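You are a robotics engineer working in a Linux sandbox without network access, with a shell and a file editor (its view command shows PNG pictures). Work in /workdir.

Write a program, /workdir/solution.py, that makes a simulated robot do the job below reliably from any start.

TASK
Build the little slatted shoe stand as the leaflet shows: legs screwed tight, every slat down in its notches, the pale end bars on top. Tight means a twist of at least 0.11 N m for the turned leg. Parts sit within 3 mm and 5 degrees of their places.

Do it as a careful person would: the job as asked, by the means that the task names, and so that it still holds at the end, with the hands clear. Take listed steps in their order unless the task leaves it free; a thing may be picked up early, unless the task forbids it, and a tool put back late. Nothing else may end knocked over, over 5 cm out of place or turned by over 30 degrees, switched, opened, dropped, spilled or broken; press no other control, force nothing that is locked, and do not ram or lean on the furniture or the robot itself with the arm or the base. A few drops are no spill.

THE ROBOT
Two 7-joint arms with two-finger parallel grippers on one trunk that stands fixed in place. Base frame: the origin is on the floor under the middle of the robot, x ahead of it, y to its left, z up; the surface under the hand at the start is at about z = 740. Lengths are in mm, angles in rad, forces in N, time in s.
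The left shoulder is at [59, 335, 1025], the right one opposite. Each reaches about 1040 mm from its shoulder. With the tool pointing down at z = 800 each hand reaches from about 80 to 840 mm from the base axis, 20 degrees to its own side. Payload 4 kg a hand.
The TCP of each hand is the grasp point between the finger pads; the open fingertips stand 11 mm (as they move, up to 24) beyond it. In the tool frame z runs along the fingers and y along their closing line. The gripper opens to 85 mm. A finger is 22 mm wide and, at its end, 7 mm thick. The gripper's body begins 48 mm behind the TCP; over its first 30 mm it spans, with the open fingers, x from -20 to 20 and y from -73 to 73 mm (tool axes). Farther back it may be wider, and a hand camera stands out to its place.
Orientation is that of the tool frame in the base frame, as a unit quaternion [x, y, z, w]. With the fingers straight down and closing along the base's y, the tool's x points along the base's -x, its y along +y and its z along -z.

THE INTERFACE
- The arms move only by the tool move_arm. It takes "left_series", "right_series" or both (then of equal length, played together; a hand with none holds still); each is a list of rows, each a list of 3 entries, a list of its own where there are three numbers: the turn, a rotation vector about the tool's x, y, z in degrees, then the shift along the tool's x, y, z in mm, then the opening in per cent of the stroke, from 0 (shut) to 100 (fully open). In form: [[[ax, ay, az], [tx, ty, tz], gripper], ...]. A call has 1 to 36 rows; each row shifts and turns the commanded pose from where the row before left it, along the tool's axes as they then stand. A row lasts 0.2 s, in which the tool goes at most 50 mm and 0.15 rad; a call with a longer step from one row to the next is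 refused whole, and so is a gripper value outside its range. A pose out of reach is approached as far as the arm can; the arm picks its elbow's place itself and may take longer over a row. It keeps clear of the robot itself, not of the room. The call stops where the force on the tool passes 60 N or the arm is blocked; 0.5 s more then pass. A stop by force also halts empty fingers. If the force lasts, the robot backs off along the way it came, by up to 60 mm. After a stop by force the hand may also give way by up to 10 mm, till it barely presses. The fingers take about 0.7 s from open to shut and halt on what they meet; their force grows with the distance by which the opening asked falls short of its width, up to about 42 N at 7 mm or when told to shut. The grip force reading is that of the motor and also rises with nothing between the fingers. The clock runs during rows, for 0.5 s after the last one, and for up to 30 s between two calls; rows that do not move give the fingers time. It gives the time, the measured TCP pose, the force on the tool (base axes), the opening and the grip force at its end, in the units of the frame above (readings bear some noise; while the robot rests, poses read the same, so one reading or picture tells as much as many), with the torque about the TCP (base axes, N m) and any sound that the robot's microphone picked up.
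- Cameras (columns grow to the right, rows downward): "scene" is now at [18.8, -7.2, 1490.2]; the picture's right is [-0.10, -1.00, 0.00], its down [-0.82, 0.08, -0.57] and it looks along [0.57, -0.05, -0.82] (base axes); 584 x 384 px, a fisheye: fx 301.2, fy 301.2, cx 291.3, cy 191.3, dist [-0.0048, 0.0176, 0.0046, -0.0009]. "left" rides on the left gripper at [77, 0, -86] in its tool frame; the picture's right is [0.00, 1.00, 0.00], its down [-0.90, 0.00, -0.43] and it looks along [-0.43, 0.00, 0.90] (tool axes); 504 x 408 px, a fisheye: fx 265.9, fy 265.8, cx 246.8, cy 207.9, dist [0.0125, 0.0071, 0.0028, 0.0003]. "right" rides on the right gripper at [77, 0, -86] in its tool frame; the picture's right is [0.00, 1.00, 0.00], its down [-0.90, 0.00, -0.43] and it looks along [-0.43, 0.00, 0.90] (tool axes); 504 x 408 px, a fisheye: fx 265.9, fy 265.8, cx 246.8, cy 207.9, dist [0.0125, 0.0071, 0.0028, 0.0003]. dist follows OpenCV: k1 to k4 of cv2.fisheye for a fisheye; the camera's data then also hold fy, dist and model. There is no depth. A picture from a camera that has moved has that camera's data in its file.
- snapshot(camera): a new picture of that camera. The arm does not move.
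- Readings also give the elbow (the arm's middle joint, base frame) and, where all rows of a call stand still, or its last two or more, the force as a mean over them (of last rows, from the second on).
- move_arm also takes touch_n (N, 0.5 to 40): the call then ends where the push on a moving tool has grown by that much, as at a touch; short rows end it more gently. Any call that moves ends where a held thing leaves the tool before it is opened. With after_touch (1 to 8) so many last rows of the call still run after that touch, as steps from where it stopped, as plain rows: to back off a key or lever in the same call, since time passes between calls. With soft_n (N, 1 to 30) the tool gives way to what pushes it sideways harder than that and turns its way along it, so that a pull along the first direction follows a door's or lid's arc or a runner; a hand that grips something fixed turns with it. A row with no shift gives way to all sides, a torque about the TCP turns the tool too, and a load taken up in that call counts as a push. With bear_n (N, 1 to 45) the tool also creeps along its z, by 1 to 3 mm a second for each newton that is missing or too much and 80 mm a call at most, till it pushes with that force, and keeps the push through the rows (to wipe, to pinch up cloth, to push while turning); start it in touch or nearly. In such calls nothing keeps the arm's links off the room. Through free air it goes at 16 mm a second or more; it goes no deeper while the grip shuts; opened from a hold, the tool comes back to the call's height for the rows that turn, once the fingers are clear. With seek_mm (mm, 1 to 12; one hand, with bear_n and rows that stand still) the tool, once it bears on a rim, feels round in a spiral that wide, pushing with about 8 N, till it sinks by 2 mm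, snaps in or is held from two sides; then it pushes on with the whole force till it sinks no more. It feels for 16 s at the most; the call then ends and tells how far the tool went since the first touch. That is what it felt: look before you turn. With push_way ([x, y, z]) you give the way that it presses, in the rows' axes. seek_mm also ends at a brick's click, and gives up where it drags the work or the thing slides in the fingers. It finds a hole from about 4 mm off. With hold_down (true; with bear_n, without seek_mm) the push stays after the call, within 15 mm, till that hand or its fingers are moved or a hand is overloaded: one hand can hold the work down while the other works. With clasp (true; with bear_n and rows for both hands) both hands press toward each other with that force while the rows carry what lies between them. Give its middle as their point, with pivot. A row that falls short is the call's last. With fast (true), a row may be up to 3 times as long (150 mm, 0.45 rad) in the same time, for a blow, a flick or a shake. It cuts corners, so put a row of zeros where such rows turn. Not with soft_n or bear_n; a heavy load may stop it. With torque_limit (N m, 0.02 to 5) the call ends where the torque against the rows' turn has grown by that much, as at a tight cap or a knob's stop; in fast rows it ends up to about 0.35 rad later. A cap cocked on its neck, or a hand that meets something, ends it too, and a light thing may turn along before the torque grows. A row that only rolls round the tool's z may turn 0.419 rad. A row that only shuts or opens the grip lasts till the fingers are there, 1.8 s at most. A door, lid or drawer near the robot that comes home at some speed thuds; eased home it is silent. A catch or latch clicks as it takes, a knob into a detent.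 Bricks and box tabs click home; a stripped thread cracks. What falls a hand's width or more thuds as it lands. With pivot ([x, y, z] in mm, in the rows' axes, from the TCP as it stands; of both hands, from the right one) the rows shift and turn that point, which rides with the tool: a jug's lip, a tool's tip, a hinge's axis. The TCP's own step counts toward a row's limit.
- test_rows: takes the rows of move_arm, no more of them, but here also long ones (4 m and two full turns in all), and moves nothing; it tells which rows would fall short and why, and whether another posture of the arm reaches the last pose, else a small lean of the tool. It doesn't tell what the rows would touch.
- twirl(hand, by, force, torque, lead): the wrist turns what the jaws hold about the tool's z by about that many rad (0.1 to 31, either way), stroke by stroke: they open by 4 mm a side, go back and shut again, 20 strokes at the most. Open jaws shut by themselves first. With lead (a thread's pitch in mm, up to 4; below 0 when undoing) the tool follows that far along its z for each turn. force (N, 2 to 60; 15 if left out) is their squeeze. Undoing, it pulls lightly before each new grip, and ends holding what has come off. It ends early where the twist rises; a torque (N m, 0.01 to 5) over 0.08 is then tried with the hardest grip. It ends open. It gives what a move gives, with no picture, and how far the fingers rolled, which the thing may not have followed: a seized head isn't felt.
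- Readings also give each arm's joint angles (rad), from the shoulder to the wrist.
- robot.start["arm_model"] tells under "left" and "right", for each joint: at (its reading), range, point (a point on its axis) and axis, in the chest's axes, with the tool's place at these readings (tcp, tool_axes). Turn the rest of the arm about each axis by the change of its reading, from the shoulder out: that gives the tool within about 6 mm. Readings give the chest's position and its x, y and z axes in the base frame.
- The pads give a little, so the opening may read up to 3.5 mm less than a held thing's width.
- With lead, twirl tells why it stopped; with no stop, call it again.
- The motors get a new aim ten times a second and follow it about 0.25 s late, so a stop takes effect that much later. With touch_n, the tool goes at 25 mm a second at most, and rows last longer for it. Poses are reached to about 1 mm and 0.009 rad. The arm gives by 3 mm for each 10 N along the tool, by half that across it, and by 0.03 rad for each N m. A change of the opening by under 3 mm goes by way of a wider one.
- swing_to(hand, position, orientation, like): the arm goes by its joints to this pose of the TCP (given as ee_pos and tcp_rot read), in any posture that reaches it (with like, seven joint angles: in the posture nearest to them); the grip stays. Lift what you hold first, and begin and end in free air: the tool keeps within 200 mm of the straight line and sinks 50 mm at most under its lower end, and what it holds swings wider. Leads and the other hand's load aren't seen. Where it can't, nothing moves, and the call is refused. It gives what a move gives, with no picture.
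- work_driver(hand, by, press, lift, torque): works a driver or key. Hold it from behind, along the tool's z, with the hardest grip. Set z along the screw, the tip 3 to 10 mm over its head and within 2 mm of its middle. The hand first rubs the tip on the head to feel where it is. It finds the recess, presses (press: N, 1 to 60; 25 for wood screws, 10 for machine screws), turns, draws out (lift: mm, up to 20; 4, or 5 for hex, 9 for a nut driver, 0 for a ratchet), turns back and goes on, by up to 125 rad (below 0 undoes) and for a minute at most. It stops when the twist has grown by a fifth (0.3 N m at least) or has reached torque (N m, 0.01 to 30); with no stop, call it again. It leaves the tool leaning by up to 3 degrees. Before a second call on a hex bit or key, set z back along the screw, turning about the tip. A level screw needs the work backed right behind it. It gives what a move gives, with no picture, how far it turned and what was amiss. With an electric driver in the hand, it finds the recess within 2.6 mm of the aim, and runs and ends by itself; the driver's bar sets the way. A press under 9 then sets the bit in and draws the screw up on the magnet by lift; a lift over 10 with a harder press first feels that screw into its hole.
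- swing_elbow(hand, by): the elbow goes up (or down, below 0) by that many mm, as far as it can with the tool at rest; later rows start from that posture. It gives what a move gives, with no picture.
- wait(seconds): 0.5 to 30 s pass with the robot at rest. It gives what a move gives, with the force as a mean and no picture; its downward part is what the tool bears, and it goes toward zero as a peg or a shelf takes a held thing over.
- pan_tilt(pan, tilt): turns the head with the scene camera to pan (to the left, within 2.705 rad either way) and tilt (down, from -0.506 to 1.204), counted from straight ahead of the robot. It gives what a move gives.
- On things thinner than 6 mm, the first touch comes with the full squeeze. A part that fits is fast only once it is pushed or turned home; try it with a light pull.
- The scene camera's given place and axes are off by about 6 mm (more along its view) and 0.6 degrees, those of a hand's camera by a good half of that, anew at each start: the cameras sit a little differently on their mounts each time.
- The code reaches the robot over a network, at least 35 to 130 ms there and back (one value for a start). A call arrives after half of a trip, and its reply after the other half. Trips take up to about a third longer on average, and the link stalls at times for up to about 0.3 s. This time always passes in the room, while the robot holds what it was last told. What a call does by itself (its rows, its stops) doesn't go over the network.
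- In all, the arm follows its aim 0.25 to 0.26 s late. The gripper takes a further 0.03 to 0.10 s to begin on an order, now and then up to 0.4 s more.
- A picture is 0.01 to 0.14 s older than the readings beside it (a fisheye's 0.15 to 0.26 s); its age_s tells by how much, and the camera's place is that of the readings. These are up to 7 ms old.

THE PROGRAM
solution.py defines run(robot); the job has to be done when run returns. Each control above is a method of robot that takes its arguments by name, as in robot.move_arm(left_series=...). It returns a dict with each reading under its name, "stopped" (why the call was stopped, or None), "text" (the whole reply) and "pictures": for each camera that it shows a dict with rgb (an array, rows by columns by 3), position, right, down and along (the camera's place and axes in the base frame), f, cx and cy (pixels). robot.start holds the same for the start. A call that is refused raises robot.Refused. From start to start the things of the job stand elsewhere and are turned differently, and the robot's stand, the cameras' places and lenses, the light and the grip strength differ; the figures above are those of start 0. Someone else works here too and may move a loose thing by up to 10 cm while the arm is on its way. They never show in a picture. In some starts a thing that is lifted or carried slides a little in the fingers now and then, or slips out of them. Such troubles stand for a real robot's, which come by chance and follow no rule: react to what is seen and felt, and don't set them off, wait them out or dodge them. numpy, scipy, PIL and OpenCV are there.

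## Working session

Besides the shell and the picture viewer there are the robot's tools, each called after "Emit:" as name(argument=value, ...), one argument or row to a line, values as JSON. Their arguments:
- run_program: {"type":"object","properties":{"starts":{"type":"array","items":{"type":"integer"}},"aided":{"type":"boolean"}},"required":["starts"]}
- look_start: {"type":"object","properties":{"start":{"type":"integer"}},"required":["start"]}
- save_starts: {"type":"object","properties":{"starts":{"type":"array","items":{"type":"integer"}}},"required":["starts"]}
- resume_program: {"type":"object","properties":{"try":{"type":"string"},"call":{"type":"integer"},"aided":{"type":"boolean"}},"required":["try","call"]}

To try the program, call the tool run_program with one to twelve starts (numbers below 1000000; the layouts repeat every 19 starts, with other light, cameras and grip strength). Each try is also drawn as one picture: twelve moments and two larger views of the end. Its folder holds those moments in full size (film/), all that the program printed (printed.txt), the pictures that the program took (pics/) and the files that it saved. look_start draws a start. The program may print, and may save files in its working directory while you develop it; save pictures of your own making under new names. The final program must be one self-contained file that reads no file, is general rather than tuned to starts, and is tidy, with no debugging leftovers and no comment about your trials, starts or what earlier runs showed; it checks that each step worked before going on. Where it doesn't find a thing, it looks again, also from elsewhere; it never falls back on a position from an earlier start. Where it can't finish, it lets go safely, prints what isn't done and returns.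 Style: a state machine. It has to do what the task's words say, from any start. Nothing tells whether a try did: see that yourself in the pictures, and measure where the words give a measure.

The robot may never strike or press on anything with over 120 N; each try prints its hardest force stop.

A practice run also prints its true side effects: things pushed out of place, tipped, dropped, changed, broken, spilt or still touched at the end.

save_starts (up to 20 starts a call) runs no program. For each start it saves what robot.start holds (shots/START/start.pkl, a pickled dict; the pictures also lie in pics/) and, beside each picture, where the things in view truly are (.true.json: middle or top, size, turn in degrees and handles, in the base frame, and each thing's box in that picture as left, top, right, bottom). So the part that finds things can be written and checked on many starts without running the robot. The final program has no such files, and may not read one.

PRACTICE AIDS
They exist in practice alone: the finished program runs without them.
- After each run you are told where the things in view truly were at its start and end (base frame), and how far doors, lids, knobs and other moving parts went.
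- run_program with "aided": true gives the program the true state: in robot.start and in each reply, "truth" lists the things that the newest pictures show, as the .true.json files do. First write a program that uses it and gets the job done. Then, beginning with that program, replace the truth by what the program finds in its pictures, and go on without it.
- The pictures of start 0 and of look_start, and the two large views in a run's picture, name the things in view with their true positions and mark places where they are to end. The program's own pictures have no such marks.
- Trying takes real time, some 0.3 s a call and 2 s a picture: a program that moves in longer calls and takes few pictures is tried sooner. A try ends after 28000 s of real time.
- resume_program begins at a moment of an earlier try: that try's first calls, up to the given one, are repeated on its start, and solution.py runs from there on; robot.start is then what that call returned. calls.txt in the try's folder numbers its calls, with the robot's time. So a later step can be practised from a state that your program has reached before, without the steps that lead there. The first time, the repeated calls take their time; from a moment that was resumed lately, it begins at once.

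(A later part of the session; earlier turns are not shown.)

```bash
cd /workdir; cat src/a_geometry.py src/b_vision.py
```

```text
"""Builds the little slatted shoe stand with two arms.

The hand cameras are calibrated on the base frame. Every part is found by its colour and measured
by fitting its edges to the pictures: on the table, in the hand and on the stand. A state machine
then works through the leaflet: lower slats, legs, rails, upper slats, end bars.

Lengths are in mm and angles in rad. A pose is a 4 x 4 matrix. A part's x runs along it and its z
points up; a leg's z is its axis. Poses of the stand's places are counted from the base frame, whose
origin is in its middle, level with the tops of its rails.
"""
import functools
import itertools
from dataclasses import dataclass
from enum import Enum, auto

import cv2
import numpy as np
from scipy import ndimage
from scipy.spatial.transform import Rotation

deg = np.radians
norm = np.linalg.norm

TABLE_Z, MAT_Z = 740.0, 749.0
STUD_X, STUD_Y = 150.0, 60.0        # places of the studs, and so of the legs
BLOCK_TOP, STUD_TOP = 2.0, 14.0     # heights over the frame's origin
FRAME_HEIGHT = 38.0                 # of that origin over the mat
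LEG_SHOULDER, LEG_LENGTH = 118.0, 159.0
NOTCH_DEPTH = 5.0


# ------------------------------------------------------------------------------------------ poses

def pose(x=0.0, y=0.0, z=0.0, yaw=0.0, pitch=0.0, roll=0.0):
    result = np.eye(4)
    result[:3, :3] = Rotation.from_euler("ZYX", [yaw, pitch, roll]).as_matrix()
    result[:3, 3] = x, y, z
    return result


def attitudes(yaws, rolls):
    """All turns made of these angles in degrees."""
    return [pose(yaw=deg(yaw), roll=deg(roll)) for yaw in yaws for roll in rolls]


def from_twist(twist):
    result = np.eye(4)
    result[:3, :3] = Rotation.from_rotvec(twist[3:]).as_matrix()
    result[:3, 3] = twist[:3]
    return result


def to_twist(T):
    return np.r_[T[:3, 3], Rotation.from_matrix(T[:3, :3]).as_rotvec()]


def inverse(T):
    result = np.eye(4)
    result[:3, :3] = T[:3, :3].T
    result[:3, 3] = -T[:3, :3].T @ T[:3, 3]
    return result


def apply(T, points):
    return np.asarray(points, float) @ T[:3, :3].T + T[:3, 3]


def shifted(T, x=0.0, y=0.0, z=0.0):
    """The pose, or all these poses, moved along the base's axes."""
    result = T.copy()
    result[..., :3, 3] += x, y, z
    return result


def turned(T, yaw):
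    """The pose turned about the vertical through its origin."""
    result = pose(yaw=yaw) @ T
    result[:3, 3] = T[:3, 3]
    return result


def yaw_of(T):
    return np.arctan2(T[1, 0], T[0, 0])


def tilt_of(T):
    return np.arccos(np.clip(T[2, 2], -1, 1))


def unit(vectors):
    return vectors / np.maximum(norm(vectors, axis=-1, keepdims=True), 1e-9)


def box(x0, x1, y0, y1, z0, z1):
    return np.sort(np.array([[x0, y0, z0], [x1, y1, z1]], float), axis=0)


def ray_hits(eye, points, boxes, limit=1.0, shrink=0.15):
    """Tells which rays from the eye meet a box before `limit` times the way to their point."""
    way = points - eye
    way = np.where(np.abs(way) < 1e-9, 1e-9, way)[:, None]
    low, high = (boxes[:, 0] + shrink - eye) / way, (boxes[:, 1] - shrink - eye) / way
    enter, leave = np.minimum(low, high).max(-1), np.maximum(low, high).min(-1)
    return ((enter < leave) & (enter < limit) & (leave > 0)).any(1)


def box_distance(points, boxes):
    """Signed distance from each point to each box."""
    out = np.abs(points[:, None] - boxes.mean(1)) - (boxes[:, 1] - boxes[:, 0]) / 2
    return norm(np.maximum(out, 0), axis=-1) + np.minimum(out.max(-1), 0)


def box_skin(boxes, step):
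    """Points on the faces of the boxes."""
    clouds = []
    for low, high in boxes:
        axes = [np.linspace(a, b, int(np.ceil((b - a) / step)) + 1) for a, b in zip(low, high)]
        grid = np.stack(np.meshgrid(*axes), -1).reshape(-1, 3)
        clouds.append(grid[((grid == low) | (grid == high)).any(1)])
    return np.vstack(clouds)


# ----------------------------------------------------------------------------------------- shapes

def line(start, end, count):
    """Edge samples, each a point and a direction, along a straight edge."""
    start, end = np.array(start, float), np.array(end, float)
    share = (np.arange(count)[:, None] + 1) / (count + 1)
    return np.hstack([start + share * (end - start), np.tile(unit(end - start), (count, 1))])


def polygon(corners, count):
    return [line(corners[i], corners[i - 1], count) for i in range(len(corners))]


def ring(x, y, z, radius, count):
    angle = np.arange(count) * 2 * np.pi / count
    cos, sin = np.cos(angle), np.sin(angle)
    return np.c_[x + radius * cos, y + radius * sin, z + 0 * cos, -sin, cos, 0 * cos]


def cuboid_edges(a, b, c, counts):
    edges = []
    for s, t in itertools.product((-1, 1), repeat=2):
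        edges += [line((-a, s * b, t * c), (a, s * b, t * c), counts[0]),
                  line((s * a, -b, t * c), (s * a, b, t * c), counts[1]),
                  line((s * a, t * b, -c), (s * a, t * b, c), counts[2])]
    return edges


def notched_beam(half_length, outer, inner, top, notches):
    """Edges and boxes of a beam whose notches open toward its side at y = inner."""
    back, floor, bottom = outer + 7.6 * np.sign(inner - outer), top - NOTCH_DEPTH, top - 21.8
    edges = [line((-half_length, y, z), (half_length, y, z), 40)
             for y, z in ((outer, top), (outer, bottom), (inner, bottom))]
    boxes = [box(-half_length, half_length, outer, inner, bottom, floor),
             box(-half_length, half_length, outer, back, bottom, top)]
    ends = np.r_[-half_length, np.c_[notches - 14, notches + 14].ravel(), half_length]
    for x0, x1 in ends.reshape(-1, 2):
        edges.append(line((x0, inner, top), (x1, inner, top), int((x1 - x0) / 5)))
        boxes.append(box(x0, x1, outer, inner, bottom, top))
    for x0, x1 in ends[1:-1].reshape(-1, 2):
        edges.append(line((x0, inner, floor), (x1, inner, floor), 5))
        for z in (top, floor):
            edges += [line((x0, inner, z), (x0, back, z), 4), line((x1, inner, z), (x1, back, z), 4),
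                      line((x0, back, z), (x1, back, z), 5)]
    return edges, boxes


class Shape:
    """A thing made of boxes: its edges for the cameras and its bulk for the clearances."""

    def __init__(self, name, colour, edges, boxes, bulk=None, symmetry=1):
        self.name, self.colour = name, colour
        self.edges, self.boxes = np.vstack(edges), np.array(boxes)
        self.bulk = self.boxes if bulk is None else np.array(bulk)
        low, high = self.bulk[:, 0].min(0), self.bulk[:, 1].max(0)
        self.centre, self.half = (low + high) / 2, (high - low) / 2
        self.skin = box_skin(self.bulk, 7.0)
        inner = self.bulk[0].mean(0) + np.array([[-1], [1]]) * (np.ptp(self.bulk[0], axis=0) / 2 - 5)
        self.core = box_skin([inner], 12.0)     # points well inside it
        self.turns = np.arange(symmetry) * 2 * np.pi / symmetry     # about z, that leave it looking the same

    def outline(self, eye):
        """The edge samples that an eye at this place in the shape's frame sees."""
        return self.edges[~ray_hits(eye, self.edges[:, :3], self.boxes)]

    def covers(self, eye, points):
        return ray_hits(eye, points, self.boxes, limit=np.inf, shrink=0.0)


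class Turned(Shape):
    """A thing turned about its z, given by its radius at each height."""

    def __init__(self, name, colour, profile, rims, sides, bulk):
        self.heights, self.radii = np.array(profile, float).T
        self.sides = np.array(sides, float)
        rings = [ring(0, 0, z, self.radius(z), count) for z, count in rims]
        super().__init__(name, colour, rings, bulk, bulk, 12)
        self.skin = np.vstack([ring(0, 0, z, self.radius(z), 10)[:, :3]
                               for z in np.linspace(0, self.heights[-1], 20)])

    def radius(self, z):
        return np.interp(z, self.heights, self.radii, left=0.0, right=0.0)

    def pierced(self, eye, points, distances, depth):
        path = points[:, None] + unit(eye - points)[:, None] * distances[:, None]
        return (norm(path[..., :2], axis=-1) < self.radius(path[..., 2]) - depth).any(1)

    def outline(self, eye):
        z, radius = self.sides, self.radius(self.sides)
        slope = (self.radius(z + 1) - self.radius(z - 1)) / 2
        cosine = (radius + slope * (eye[2] - z)) / max(norm(eye[:2]), 1e-6)
        samples = [self.edges]
        for side in (-1, 1):
            angle = np.arctan2(eye[1], eye[0]) + side * np.arccos(np.clip(cosine, -1, 1))
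            points = np.c_[radius * np.cos(angle), radius * np.sin(angle), z]
            along = unit(np.cross(np.c_[np.cos(angle), np.sin(angle), -slope], eye - points))
            samples.append(np.hstack([points, along])[np.abs(cosine) < 1])
        samples = np.vstack(samples)
        return samples[~self.pierced(eye, samples[:, :3], np.arange(1.5, 160, 3.0), 0.2)]

    def covers(self, eye, points):
        return self.pierced(eye, points, np.arange(-160, 160, 3.0), 0.0)


def make_frame():
    edges, boxes, bulk = [], [], []
    for s in (-1, 1):
        beam = notched_beam(STUD_X - 17.3, s * (STUD_Y + 14.85), s * (STUD_Y - 14.85), 0.0, LOWER_NOTCHES)
        edges, boxes = edges + beam[0], boxes + beam[1]
        edges += [line((s * STUD_X + side, -42.7, z), (s * STUD_X + side, 42.7, z), 14)
                  for side in (-11.85, 11.85) for z in (0.0, -21.8)]
        boxes.append(box(s * STUD_X - 11.85, s * STUD_X + 11.85, -STUD_Y, STUD_Y, -21.8, 0))
        bulk += [box(-STUD_X, STUD_X, s * (STUD_Y - 15), s * (STUD_Y + 15), -22, 0), boxes[-1]]
    for x, y in STUDS:
        corners = [(x + i * 17.3, y + j * 17.3, BLOCK_TOP) for i, j in ((1, 1), (1, -1), (-1, -1), (-1, 1))]
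        edges += polygon(corners, 6) + [ring(x, y, STUD_TOP, 3.9, 8)]
        boxes.append(box(x - 17.3, x + 17.3, y - 17.3, y + 17.3, -24, BLOCK_TOP))
        bulk += [box(x - 17.5, x + 17.5, y - 17.5, y + 17.5, -FRAME_HEIGHT, BLOCK_TOP),
                 box(x - 4, x + 4, y - 4, y + 4, BLOCK_TOP, STUD_TOP)]
    return Shape("frame", "red", edges, boxes, bulk)


def make_rail():
    edges, boxes = notched_beam(166.9, -14.8, 14.8, 10.9, UPPER_NOTCHES)
    for s in (-1, 1):
        edges += [line((s * 166.9, -14.8, z), (s * 166.9, 14.8, z), 6) for z in (-10.9, 10.9)]
        edges.append(ring(s * STUD_X, 0, 10.9, 6.5, 14))
    return Shape("rail", "red", edges, boxes, [box(-167, 167, -15, 15, -11, 11)])


def make_leg():
    profile = [(0, 14.1), (11, 14.1), (13, 11.5), (17, 13.2), (22, 10.5), (30, 11.8), (40, 13.3), (50, 14.2),
               (60, 14.7), (70, 14.9), (80, 13.6), (90, 11.6), (95, 10.5), (99, 13.2), (104, 11.5), (105, 14.4),
               (LEG_SHOULDER, 14.5), (LEG_SHOULDER + 0.01, 5.8), (155, 5.8), (LEG_LENGTH, 3.5)]
    rims = [(0, 28), (LEG_SHOULDER, 28), (LEG_LENGTH, 10)]
    sides = np.r_[3, 7, np.arange(32, 90, 4), 108, 111, 114, np.arange(122, 154, 4)]
    bulk = [box(-14, 14, -14, 14, 0, LEG_SHOULDER), box(-5.5, 5.5, -5.5, 5.5, LEG_SHOULDER, LEG_LENGTH)]
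    return Turned("leg", "red", profile, rims, sides, bulk)


def make_leaflet():
    """The tent card as a staircase, counted from the mat on which it stands."""
    steps = [box(-213, 213, -76 - 0.57 * z, -380 + 0.57 * z, z, z + 15) for z in range(0, 270, 15)]
    card = Shape("leaflet", None, [np.zeros((0, 6))], steps)
    card.skin = np.array([(x, y, step[1, 2]) for step in steps for y in step[:, 1] for x in np.linspace(-213, 213, 43)])
    return card


LOWER_NOTCHES = 50.0 * (np.arange(5) - 2)
UPPER_NOTCHES = 44.0 * (np.arange(6) - 2.5)
STUDS = [(x, y) for y in (STUD_Y, -STUD_Y) for x in (-STUD_X, STUD_X)]

FRAME, RAIL, LEG, LEAFLET = make_frame(), make_rail(), make_leg(), make_leaflet()
NOTCH_MOUTHS = Shape("notch mouths", "red",     # they alone tell a rail's two sides apart
                     [line((x + side, 8, 10.9), (x + side, 14.8, 10.9), 3) for x in UPPER_NOTCHES for side in (-14, 14)],
                     RAIL.boxes)
SLAT = Shape("slat", "red", cuboid_edges(66.3, 12.8, 6.6, (24, 7, 2)), [box(-66.3, 66.3, -12.8, 12.8, -6.6, 6.6)],
             [box(-66.5, 66.5, -13, 13, -7, 7)], 2)
BAR = Shape("end bar", "pale",
            cuboid_edges(76.85, 13.8, 6.25, (26, 7, 2))
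            + [ring(x, 0, z, 6.45, 14) for x in (-STUD_Y, STUD_Y) for z in (-6.25, 6.25)],
            [box(-76.85, 76.85, -13.8, 13.8, -6.25, 6.25)], [box(-77, 77, -14, 14, -6.5, 6.5)], 2)
MAT = Shape("mat", "not table", polygon([(465, 281.5, 0), (465, -281.5, 0), (-465, -281.5, 0), (-465, 281.5, 0)], 30),
            [box(-465, 465, -281.5, 281.5, -9, 0)])
TABLE_TOP = box(-584, 584, -480, 291, -1e3, 1e3)    # inside its rim, counted from the mat
RIM = 12.0
FOOTPRINT = np.array([box(-168, 168, -78, 78, -50, 250)])       # of the stand, counted from the frame


@dataclass(eq=False)
class Thing:
    shape: Shape
    pose: np.ndarray
    failures: int = 0

    @property
    def middle(self):
        return apply(self.pose, self.shape.centre)

    @property
    def skin(self):
        return apply(self.pose, self.shape.skin)

    @property
    def axis(self):
        return self.pose[:3, self.shape.half.argmax()]

    def moved(self, shift):
        return Thing(self.shape, shifted(self.pose, *shift))

    @property
    def quarter_turns(self):
        """How many quarter turns about its length a part is from lying the right way up."""
        return 0 if self.shape is LEG else round(np.arctan2(-self.pose[2, 1], self.pose[2, 2]) / (np.pi / 2))

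    @property
    def toppled(self):
        return self.shape is LEG and tilt_of(self.pose) > deg(20)

    @property
    def attitude(self):
        """The turn from upright to the nearest way in which the part can lie on level ground."""
        return pose(pitch=-np.pi / 2) if self.toppled else pose(roll=-self.quarter_turns * np.pi / 2)

    @property
    def rest_height(self):
        """Of its middle over the ground, when it lies that way."""
        return np.abs(self.attitude[2, :3]) @ self.shape.half

    @property
    def grip_width(self):
        return 2 * self.shape.half[2 if self.quarter_turns % 2 else 1]


CAMERA = (77.0, 0.0, -86.0)     # in the tool frame


def fingertip(width):
    """How far the fingertips stand beyond the TCP at this opening."""
    return np.interp(width, [14, 26, 36, 45, 60, 85], [24.2, 23.9, 22.9, 21.8, 18.9, 10.8])


def finger_boxes(width):
    """Both fingers from their tips back to the gripper's body, in the tool frame."""
    tip, half = fingertip(width), width / 2
    links = [(11, half, half + 7.2, tip - 38, tip), (7, half, half + 13, tip - 38, tip - 7),
             (19, half, half + 30, tip - 60, tip - 36), (20, min(half, 22), 73, -80, tip - 58)]
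    return np.array([box(-x, x, s * y0, s * y1, z0, z1) for x, y0, y1, z0, z1 in links for s in (-1, 1)]
                    + [box(-38, 38, -45, 45, -150, -68)])


def hand_boxes(width):
    """Fingers, body, camera and wrist."""
    return np.vstack([finger_boxes(width), [box(-20, 20, -30, 30, -80, -48), box(-43, 43, -73, 73, -150, -78),
                                            box(20, 105, -25, 25, -115, -62), box(0, 90, -48, 48, -200, -135),
< truncated lines 358-535 >
...ward == 0), 0, 1)[:, None]
    else:
        slope = change * edges.inward[:, None] / 0.25
    steps, middle = steps[2:-2], slope[:, 1:-1]
    peaks = (middle >= slope[:, :-2]) & (middle > slope[:, 2:]) & view.shows(pixels[:, 2:-2])
    merit = np.where(peaks, np.clip(middle, 0, 1.5) * np.exp(-0.5 * (steps / (0.6 * reach)) ** 2), 0)
    best, row = merit.argmax(1), np.arange(len(merit))
    before, peak, after = (slope[row, best + k] for k in range(3))
    offset = steps[best] + 0.25 * np.clip((before - after) / np.minimum(before - 2 * peak + after, -1e-6), -1, 1)
    return offset, np.where(merit[row, best] > 0, ramp(peak, 0.2, 0.7), 0)


def edge_gradient(view, edges):
    """Pixels along its normal that each sample moves for a millimetre along each axis of the base."""
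    moved = view.project(edges.points[:, None] + 0.1 * np.eye(3)) - edges.pixels[:, None]
    return (moved * edges.normals[:, None]).sum(-1) / 0.1


def twist_rows(T, points, gradient):
    """The same for a twist of the frame T, which carries the points."""
    local = gradient @ T[:3, :3]
    return np.hstack([local, np.cross(apply(inverse(T), points), local)])


def robust_solve(rows, offsets, sureness, scale, stiffness, drift):
    """The least squares step with Cauchy weights, pulled back toward where the search began."""
    step = np.zeros(rows.shape[1])
    for width in (4 * scale, 2 * scale, scale, scale):
        weights = sureness / (1 + ((offsets - rows @ step) / width) ** 2) / (2 * scale) ** 2
        normal = rows.T @ (rows * weights[:, None]) + np.diag(stiffness)
        step = np.linalg.solve(normal, rows.T @ (weights * offsets) - stiffness * drift)
    return step


def slack(shift, turn):
    """How far a pose may be off, in mm and degrees, as one number or one for each of its axes."""
    return np.r_[np.broadcast_to(shift, 3), deg(np.broadcast_to(turn, 3))]


COARSE = (("colour", 10), ("colour", 6), ("colour", 4), ("rgb", 3), ("rgb", 2), ("rgb", 2))
FINE = (("rgb", 4), ("rgb", 3), ("rgb", 2), ("rgb", 2))
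WIDE = (("rgb", 8), ("rgb", 5), *FINE)
OUTLINE = (("colour", 4), ("colour", 2))


@dataclass
class Fit:
    pose: np.ndarray
    score: float = 0.0      # share of the visible edges found in their place; ends weigh as much as sides
    count: int = 0          # visible edge samples

    def good(self, score=0.6, count=30):
        return self.score >= score and self.count >= count

    @property
    def weight(self):
        """Of the evidence; unlike the score, it doesn't favour a pose for showing few edges."""
        return (self.score - 0.35) * self.count


def fit(views, shape, guess, freedom, others=(), passes=COARSE, riders=()):
    """Moves the shape from the guess until its edges, and those of things fixed to it, lie on the pictures'."""
    T = guess
    for channel, reach in passes:
        members = [Thing(shape, T)] + [Thing(rider.shape, T @ rider.pose) for rider in riders]
        findings = []
        for view, member in itertools.product(views, members):
            edges = visible_edges(view, member, [*others, *(each for each in members if each is not member)])
            findings.append((twist_rows(T, edges.points, edge_gradient(view, edges)),
                             *find_edges(view, edges, shape.colour if channel == "colour" else channel, reach),
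                             ~edges.crowded | (edges.inward != 0), edges.lengthwise))
        rows, offsets, sureness, judged, lengthwise = (np.concatenate(each) for each in zip(*findings))
        if judged.sum() < 8:
            return Fit(T)
        step = robust_solve(rows, offsets, sureness, reach / 5, freedom ** -2.0, to_twist(inverse(guess) @ T))
        T = T @ from_twist(step)
    found = sureness * (1 - ramp(np.abs(offsets - rows @ step), 0.7, 1.4))
    shares = [found[group].mean() for group in (judged & lengthwise, judged & ~lengthwise) if group.sum() >= 4]
    return Fit(T, np.mean(shares), int(judged.sum()))


def notch_turn(views, T, others=()):
    """The half turn that a flat rail's pose needs to have its notches where they are seen; None if it needs none."""
    def score(turn):
        return fit(views, NOTCH_MOUTHS, T @ turn, slack((1.5, 0.01, 0.01), 0.01), others, FINE).score

    turns = [turn for turn in attitudes((0, 180), (0, 180)) if (T @ turn)[2, 2] > 0.5]
    best = max(turns, key=score, default=np.eye(4))
    return best if best.trace() < 3 and score(best) > 0.35 else None


class Grip:
    """A part in the fingers, as one view shows it. It can slide, sink and turn about their closing line."""

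    def __init__(self, view, held):
        self.view, self.shape, self.guess = view, held.shape, view.tool @ held.pose
        self.closing, self.along = np.round(np.abs(held.pose[1, :3])), np.eye(3)[held.shape.half.argmax()]
        self.across = 1 - self.closing - self.along
        self.pads = apply(inverse(held.pose), (0, 0, 18))

    def fit(self, start, slide, sink, turn, passes):
        shift, lean = 0.4, 0.4
        if self.shape is LEG:       # the pads don't square it, and its foot is far from them
            shift, lean, sink, turn = 2.0, 1.0, max(sink, 3.0), max(turn, 2.0)
        shifts = slide * self.along + sink * self.across + shift * self.closing
        turns = turn * self.closing + lean * self.across
        return fit([self.view], self.shape, start, slack(shifts + 0.01, turns + 0.01), (), passes)

    def merit(self, found):
        """The score, less a little for the way that the part would have had to slide."""
        way = norm(apply(found.pose, self.pads) - apply(self.guess, self.pads))
        return found.score - 0.04 * ramp(way, 1.5, 3.0) - 0.002 * way

    def search(self, slides, sinks, turns):
        fits = []
        for slide, sink, turn in itertools.product(slides, sinks, turns):
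            change = from_twist(np.r_[slide * self.along + sink * self.across, deg(turn) * self.closing])
            start = self.guess @ pose(*self.pads) @ change @ pose(*-self.pads)
            fits.append(self.fit(start, 4, 0.4 + np.ptp(sinks) / 3, 0.4 + np.ptp(turns) / 5, COARSE))
        return max(fits, key=self.merit)

    def as_before(self):
        found = self.fit(self.guess, 2, 0.5, 1.2, FINE)
        return found.good(0.5) and np.abs(to_twist(inverse(self.guess) @ found.pose) / slack(1.2, 1.3)).max() < 1

    def measure(self):
        """Fits the part against the mat; searches only as far as needed."""
        found = self.fit(self.guess, 0.1 if self.shape is LEG else 3, 0.3, 0.3, COARSE[1:])
        for enough, *ranges in SLIPS[self.shape]:
            if not found.good(enough):
                found = max(found, self.search(*ranges), key=self.merit)
        if self.shape is SLAT and abs(apply(inverse(found.pose), self.view.eye)[0]) < SLAT.half[0] + 2:
            found.pose = self.fit(found.pose, 1, 0, 0, OUTLINE).pose    # its rounded edges each show as two
        return found


# Ever wider searches in the fingers: the score that makes one needless, then the slides, sinks and turns to try.
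STICK_SLIPS = [(0.75, [0], (-3, 0, 3), (-3, 0, 3)), (0.72, range(-54, 55, 6), [0], [0]),
               (0.65, range(-40, 41, 10), (-5, 0, 5), range(-24, 25, 8))]
LEG_SLIPS = [(0.92, range(-15, 1, 3), [0], (-4, 0, 4)), (0.7, range(-24, 9, 4), (-6, 0, 6), range(-24, 25, 6))]
RAIL_SLIPS = [(0.9, (-4, -2, 2, 4), [0], [0]), STICK_SLIPS[0],
              (0.72, range(-18, 19, 3), [0], [0]),      # further along, its notches repeat
              (0.65, range(-16, 17, 8), (-5, 0, 5), range(-24, 25, 4))]
SLIPS = {SLAT: STICK_SLIPS, BAR: STICK_SLIPS, LEG: LEG_SLIPS, RAIL: RAIL_SLIPS}


def calibrate(views, frame, others):
    """Fits the frame and each hand camera's offset on its mount to views from many sides."""
    cameras = sorted({view.camera for view in views})
    mounts = {camera: np.eye(4) for camera in cameras}
    freedom = np.r_[slack((30, 30, 0.01), (0.01, 0.01, 10)), np.tile(slack(4, 0.5), len(cameras))]
    for channel, reach in (("red", 12), ("red", 8), ("red", 5), *3 * [("rgb", 3)], *4 * [("rgb", 2)]):
        rows, offsets, sureness = [], [], []
        for view in views:
            edges = visible_edges(view, Thing(FRAME, frame), others)
            gradient = edge_gradient(view, edges)
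            block = np.zeros((len(gradient), len(freedom)))
            column = 6 + 6 * cameras.index(view.camera)
            block[:, :6] = twist_rows(frame, edges.points, gradient)
            block[:, column:column + 6] = -twist_rows(view.pose, edges.points, gradient)
            offset, sure = find_edges(view, edges, channel, reach)
            rows.append(block)
            offsets.append(offset)
            sureness.append(sure)
        drift = np.r_[np.zeros(6), np.concatenate([to_twist(mounts[camera]) for camera in cameras])]
        step = robust_solve(np.vstack(rows), np.concatenate(offsets), np.concatenate(sureness), reach / 5,
                            freedom ** -2.0, drift)
        frame = frame @ from_twist(step[:6])
        for i, camera in enumerate(cameras):
            mounts[camera] = mounts[camera] @ from_twist(step[6 + 6 * i:12 + 6 * i])
        for view in views:
            view.set_mount(mounts[view.camera])
    return frame, mounts


def known_mean(layers, least=1):
    return np.nansum(layers, 0) / np.maximum((~np.isnan(layers)).sum(0), least).astype(np.float32)


class Chart:
    """A grid over the table into which the views' colour maps are drawn from above."""

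    def __init__(self, low, high, cell):
        self.low, self.cell = np.array(low, float), cell
        self.grid = np.stack(np.meshgrid(*[np.arange(a, b, cell) for a, b in zip(low, high)], indexing="ij"), -1)

    def cells(self, points):
        index = np.clip(np.round((points[:, :2] - self.low) / self.cell), 0, np.array(self.grid.shape[:2]) - 1)
        return tuple(index.astype(int).T)

    def layers(self, views, masks, channel, z):
        """The colour map of each view at height z; NaN where that view can't tell."""
        points = np.dstack([self.grid, np.full(self.grid.shape[:2], z)])
        result = []
        for view, mask in zip(views, masks):
            pixels = view.project(points).astype(np.float32)
            seen = cv2.remap(mask.astype(np.uint8), pixels, None, cv2.INTER_NEAREST) > 0
            seen &= norm(points[..., :2] - view.eye[:2], axis=-1) < 1.7 * (view.eye[2] - z)
            result.append(np.where(seen, cv2.remap(view.maps[channel], pixels, None, cv2.INTER_LINEAR), np.nan))
        return np.array(result, np.float32)

    def hull(self, views, masks, channel, z, witnesses=1):
        """Where the views agree that the colour fills that place; NaN where too few can tell."""
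        layers = np.sort(self.layers(views, masks, channel, z), axis=0)
        count = (~np.isnan(layers)).sum(0)
        lenient = np.take_along_axis(layers, (count[None] >= 4).astype(int), 0)[0]
        return np.where(count >= witnesses, (layers[0] + lenient) / 2, np.nan)

    def mean(self, views, masks, channel, z):
        return known_mean(self.layers(views, masks, channel, z))

    def matches(self, image, terms, floor, limit, turns=60):
        """Places (x, y, yaw) where a template fits; a term is (weight, length, width, x, y) of a patch."""
        image, size = np.nan_to_num(image).astype(np.float32), int(np.ceil(np.hypot(*image.shape))) + 20
        best, best_yaw = np.full(image.shape, -1, np.float32), np.zeros(image.shape)
        for yaw in np.arange(turns) * np.pi / turns:
            turn = cv2.getRotationMatrix2D((image.shape[1] / 2, image.shape[0] / 2), -np.degrees(yaw), 1)
            turn[:, 2] += (size - np.array(image.shape[::-1])) / 2
            turned, merit = cv2.warpAffine(image, turn, (size, size)), 0
            for weight, length, width, x, y in terms:
                mean = cv2.blur(turned, (int(width / self.cell) | 1, int(length / self.cell) | 1))
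                merit = merit + weight * np.roll(mean, (-round(x / self.cell), -round(y / self.cell)), (0, 1))
            merit = cv2.warpAffine(merit, turn, image.shape[::-1], flags=cv2.INTER_LINEAR | cv2.WARP_INVERSE_MAP)
            best_yaw[merit > best] = yaw
            best = np.maximum(best, merit)
        found = []
        while len(found) < limit and best.max() > floor:
            cell = np.unravel_index(best.argmax(), best.shape)
            found.append((*self.grid[cell], best_yaw[cell]))
            local = (self.grid - self.grid[cell]) @ pose(yaw=best_yaw[cell])[:2, :2]
            best[(np.abs(local[..., 0]) < 0.45 * terms[0][1] + 12) & (np.abs(local[..., 1]) < 18)] = -1
        return found


class Space:
    """Evidence over a chart at several heights: above 0 where something is, below 0 where nothing is."""

    def __init__(self, chart, levels, evidence):
        self.low, self.cell = np.r_[chart.low, levels[0]], chart.cell
        self.evidence = np.moveaxis(evidence, 0, -1)

    def sticks(self, length, limit):
        """The middles and directions of straight things of this length, found from random pairs of points."""
        smooth = ndimage.uniform_filter(self.evidence, 3)
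        points = self.low + self.cell * np.argwhere((self.evidence > 0.3) & (smooth > 0))
        if len(points) < 10:
            return
        first, second = points[np.random.default_rng(0).integers(len(points), size=(2, 200000))]
        apart = norm(second - first, axis=1)
        pairs = np.flatnonzero((apart > 0.3 * length) & (apart < length))[:40000]
        middles, axes = (first + second)[pairs] / 2, unit(second - first)[pairs]
        lines = middles[:, None] + np.linspace(-0.46, 0.46, 21)[:, None] * length * axes[:, None]
        merit = ndimage.map_coordinates(smooth, np.moveaxis((lines - self.low) / self.cell, -1, 0), order=1, cval=-1).mean(1)
        for _ in range(limit):
            if merit.max(initial=0) < 0.05:
                return
            best = merit.argmax()
            yield middles[best], axes[best]
            merit[(norm(middles - middles[best], axis=1) < 0.3 * length) & (np.abs(axes @ axes[best]) > 0.9)] = -1


def stick_template(length, width):
    return [(1.0, length - 8, width - 8, 0, 0)] + [term for s in (-1, 1) for term in (
        (-0.25, length, 6, 0, s * (width / 2 + 7)), (-0.25, 8, width - 8, s * (length / 2 + 8), 0))]


def outline_template(length, width):
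    return [term for s in (-1, 1) for term in ((0.4, length, 4, 0, s * width / 2), (0.1, 4, width, s * length / 2, 0))]


POST_TEMPLATE = [(1.4, 24, 24, 0, 0), (-1.4, 60, 60, 0, 0)]
BEAMS = [term for s in (-1, 1) for term in ((0.5, 320, 22, 0, s * STUD_Y), (0.25, 18, 130, s * STUD_X, 0),
                                            (-0.2, 14, 130, s * 185, 0))]
FRAME_TEMPLATE = BEAMS + [(-0.8, 240, 50, 0, 0)]
STAND_TEMPLATE = BEAMS + [(-0.5, 320, 14, 0, s * 92) for s in (-1, 1)]
MAT_TEMPLATE = [(0.5, 90, 550, 520, 0), (0.5, 90, 550, -520, 0), (-2.0, 920, 550, 0, 0)]
```

```bash
cd /workdir; tail -12 src/a_geometry.py; sed -n 1,180p src/b_vision.py
```

```text
def hand_boxes(width):
    """Fingers, body, camera and wrist."""
    return np.vstack([finger_boxes(width), [box(-20, 20, -30, 30, -80, -48), box(-43, 43, -73, 73, -150, -78),
                                            box(20, 105, -25, 25, -115, -62), box(0, 90, -48, 48, -200, -135),
                                            box(-48, 48, -48, 48, -350, -150)]])


@functools.cache
def hand_skin(width):
    return box_skin(hand_boxes(width)[:-1], 14.0)


# ----------------------------------------------------------------------------------------- vision

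def ramp(values, low, high):
    return np.clip((values - low) / (high - low), 0, 1)


def sample(image, pixels):
    """The image at these pixels, given as an array of any shape that ends in (column, row)."""
    flat = pixels.reshape(-1, 2).astype(np.float32)
    padded = np.vstack([flat, np.zeros((-len(flat) % 512, 2), np.float32)]).reshape(-1, 512, 2)
    values = cv2.remap(image, padded, None, cv2.INTER_CUBIC, borderMode=cv2.BORDER_REPLICATE)
    return values.reshape(-1, *image.shape[2:])[:len(flat)].reshape(pixels.shape[:-1] + image.shape[2:])


TAN = (0.2, 0.36, 5.7)      # about the mat's redness and yellowness, and the most light that it takes


def tints(rgb, mat):
    """Redness, yellowness and light. Channels at the end of their range are guessed with the help of the mat's."""
    red, green, blue = np.moveaxis(np.log(np.maximum(rgb, 0) + 4), -1, 0)
    full = np.moveaxis(ramp(rgb, 244, 250), -1, 0) * (1 - ramp(blue + mat[1] - mat[2], 0.12, 0.2))
    green = green + full[1] * np.maximum(blue + mat[1] - green, 0)
    red = red + full[0] * np.abs(green + mat[0] - red)
    return np.stack([red - green, green - blue, green], -1).astype(np.float32)


def mat_tints(seen):
    """The commonest tan among these tints."""
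    tan = (seen[:, 1] > 0.12) & (seen[:, 0] > 0.05) & (seen[:, 0] < seen[:, 1] + 0.15)
    seen = seen[tan] if tan.sum() > 20 else seen
    mat = np.median(seen, axis=0)
    for reach in (0.12, 0.08, 0.05):
        near = norm(seen[:, :2] - mat[:2], axis=1) < reach
        mat = np.median(seen[near], axis=0) if near.any() else mat
    return mat


class View:
    """A picture with its camera. The colour maps are taken relative to the mat's colour in it."""

    def __init__(self, picture, camera, mount, mat_points, tool=None, width=None):
        self.camera, self.tool, self.width = camera, tool, width
        self.rgb = np.asarray(picture["rgb"])[..., :3]
        self.focal = np.array([picture["f"], picture["fy"]])
        self.centre = np.array([picture["cx"], picture["cy"]])
        self.dist = np.asarray(picture["dist"], float)
        self.stated = np.eye(4)
        axes = np.array([picture["right"], picture["down"], picture["along"]], float).T
        self.stated[:3, :3] = Rotation.from_matrix(axes).as_matrix()
        self.stated[:3, 3] = picture["position"]
        self.set_mount(mount)
        self.map_colours(mat_points)

    def set_mount(self, mount):
        """Takes the camera's offset from its stated place, and marks what the fingers hide."""
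        self.pose = self.stated @ mount
        self.eye = self.pose[:3, 3]
        rows, columns = np.indices(self.rgb.shape[:2])
        blind = (np.hypot(columns - self.centre[0], rows - self.centre[1]) > 1.08 * self.focal[0]).astype(np.uint8)
        if self.tool is not None:
            for part in finger_boxes(self.width):
                pixels = self.project(apply(self.tool, box_skin([part], 15.0)))
                cv2.fillConvexPoly(blind, cv2.convexHull(pixels.round().astype(np.int32)), 1)
        blind[[0, -1]] = blind[:, [0, -1]] = 1
        self.clear = cv2.dilate(blind, np.ones((7, 7), np.uint8)) == 0

    def map_colours(self, mat_points):
        smooth = cv2.GaussianBlur(self.rgb.astype(np.float32), (0, 0), 0.8)
        pixels = self.project(mat_points)
        seen = sample(smooth, pixels[self.shows(pixels)]) if self.shows(pixels).sum() > 50 else smooth[::8, ::8]
        mat = mat_tints(tints(seen.reshape(-1, 3), TAN))
        redness, yellowness, light = np.moveaxis(tints(smooth, mat) - mat, -1, 0)
        glare = ramp(-yellowness, 0.09, 0.17) * ramp(redness - 0.6 * yellowness, -0.1, -0.02)
        red = np.minimum(ramp(redness - 0.3 * np.maximum(yellowness, 0), 0.08, 0.2) + glare, 1)
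        teal = ramp(-redness, 0.2, 0.35) * (1 - red)
        pale = ramp(yellowness + 0.5 * redness + 0.15 * np.clip(light, 0, 0.3), 0.035, 0.11) * (1 - red)
        rgb = self.rgb.astype(np.float32) * np.float32(140 / np.exp(mat[2]))
        slope = norm(np.dstack(np.gradient(cv2.GaussianBlur(rgb, (0, 0), 0.8), axis=(0, 1))), axis=-1)
        self.maps = {"red": red, "pale": pale, "table": teal, "not table": 1 - teal, "rgb": rgb, "edge": ramp(slope, 3, 10)}

    def project(self, points):
        local = (points - self.eye) @ self.pose[:3, :3]
        radius = np.maximum(np.hypot(local[..., 0], local[..., 1]), 1e-9)
        angle = np.arctan2(radius, local[..., 2])
        bent = angle * np.polyval(np.r_[self.dist[::-1], 1], np.minimum(angle, 1.6) ** 2)
        return local[..., :2] * (bent / radius)[..., None] * self.focal + self.centre

    def shows(self, pixels):
        height, width = self.clear.shape
        return self.clear[np.clip(pixels[..., 1], 0, height - 1).astype(int),
                          np.clip(pixels[..., 0], 0, width - 1).astype(int)]

    def hidden(self, points, things):
        result = np.zeros(len(points), bool)
        rays = unit(points - self.eye)
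        for thing in things:
            way = apply(thing.pose, thing.shape.centre) - self.eye
            if not (norm(np.cross(rays, way), axis=1) < norm(thing.shape.half) + 2).any():
                continue
            back = inverse(thing.pose)
            result |= ray_hits(apply(back, self.eye), apply(back, points), thing.shape.bulk, 0.995, -1.0)
        return result

    def region(self, outline):
        """The part of the picture inside a closed line of points."""
        blank = np.zeros(self.clear.shape, np.uint8)
        return cv2.fillPoly(blank, [self.project(outline).round().astype(np.int32)], 1) > 0

    def shadow(self, things):
        """The part of the picture that shows neither the fingers nor these things."""
        blind = np.zeros(self.clear.shape, np.uint8)
        for thing in things:
            for part in thing.shape.bulk:
                pixels = self.project(apply(thing.pose, box_skin([part], 40.0)))
                cv2.fillConvexPoly(blind, cv2.convexHull(pixels.round().astype(np.int32)), 1)
        return self.clear & (cv2.dilate(blind, np.ones((3, 3), np.uint8)) == 0)

    def off_edges(self, things):
        """The part of the picture that shows neither the fingers nor an edge of these things."""
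        blind = np.zeros(self.clear.shape, np.uint8)
        for thing in things:
            edges = visible_edges(self, thing, [other for other in things if other is not thing])
            strokes = edges.pixels[:, None] + np.array([[-5], [5]]) * edges.normals[:, None, ::-1] * (1, -1)
            cv2.polylines(blind, list(strokes.round().astype(np.int32)), False, 1, 4)
        return self.clear & (blind == 0)


@dataclass
class Edges:
    """A shape's visible edge samples in one view."""
    points: np.ndarray
    pixels: np.ndarray
    normals: np.ndarray     # across the edge, in the picture
    inward: np.ndarray      # on the silhouette, 1 or -1 as the normal points into the shape or out; else 0
    crowded: np.ndarray     # another edge runs close beside it
    lengthwise: np.ndarray  # the edge runs along the shape's longest side


def visible_edges(view, thing, others=()):
    shape, T = thing.shape, thing.pose
    eye = apply(inverse(T), view.eye)
    samples = shape.outline(eye)
    points = apply(T, samples[:, :3])
    keep = view.shows(view.project(points))
    keep[keep] = ~view.hidden(points[keep], others)
    local, along, points = samples[keep, :3], samples[keep, 3:], points[keep]
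    pixels = view.project(points)
    tangents = unit(view.project(apply(T, local + 0.5 * along)) - pixels)
    normals = np.c_[tangents[:, 1], -tangents[:, 0]]
    across = unit(np.cross(along, local - eye)) * 0.7
    sense = np.sign(((view.project(apply(T, local + across)) - pixels) * normals).sum(1))
    inward = sense * (shape.covers(eye, local + across).astype(int) - shape.covers(eye, local - across))
    gap = normals @ pixels.T - (normals * pixels).sum(1)[:, None]
    run = tangents @ pixels.T - (tangents * pixels).sum(1)[:, None]
    apart = norm(np.cross(local[None] - local[:, None], along[:, None]), axis=-1) > 3.5
    crowded = ((np.abs(gap) < 2.5) & (np.abs(run) < 4) & apart & (np.abs(tangents @ tangents.T) > 0.9)).any(1)
    return Edges(points, pixels, normals, inward, crowded, np.abs(along[:, shape.half.argmax()]) > 0.7)


def find_edges(view, edges, channel, reach):
    """Searches along each normal; gives the offset to the edge in pixels and how sure that is (0 to 1)."""
    if len(edges.pixels) == 0:
        return np.zeros(0), np.zeros(0)
    steps = np.arange(-reach - 1, reach + 1.01, 0.5)
    tangents = edges.normals[:, ::-1] * (1, -1)
    pixels = edges.pixels[:, None] + steps[:, None] * edges.normals[:, None]
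    profile = np.mean([sample(view.maps[channel], pixels + side * tangents[:, None]) for side in (-1.2, 0, 1.2)], 0)
    change = profile[:, 2:] - profile[:, :-2]
    if channel == "rgb":
        slope = norm(change, axis=-1) / 20 * np.where(edges.crowded & (edges.inward == 0), 0, 1)[:, None]
    else:
        slope = change * edges.inward[:, None] / 0.25
    steps, middle = steps[2:-2], slope[:, 1:-1]
    peaks = (middle >= slope[:, :-2]) & (middle > slope[:, 2:]) & view.shows(pixels[:, 2:-2])
    merit = np.where(peaks, np.clip(middle, 0, 1.5) * np.exp(-0.5 * (steps / (0.6 * reach)) ** 2), 0)
    best, row = merit.argmax(1), np.arange(len(merit))
    before, peak, after = (slope[row, best + k] for k in range(3))
    offset = steps[best] + 0.25 * np.clip((before - after) / np.minimum(before - 2 * peak + after, -1e-6), -1, 1)
    return offset, np.where(merit[row, best] > 0, ramp(peak, 0.2, 0.7), 0)
```

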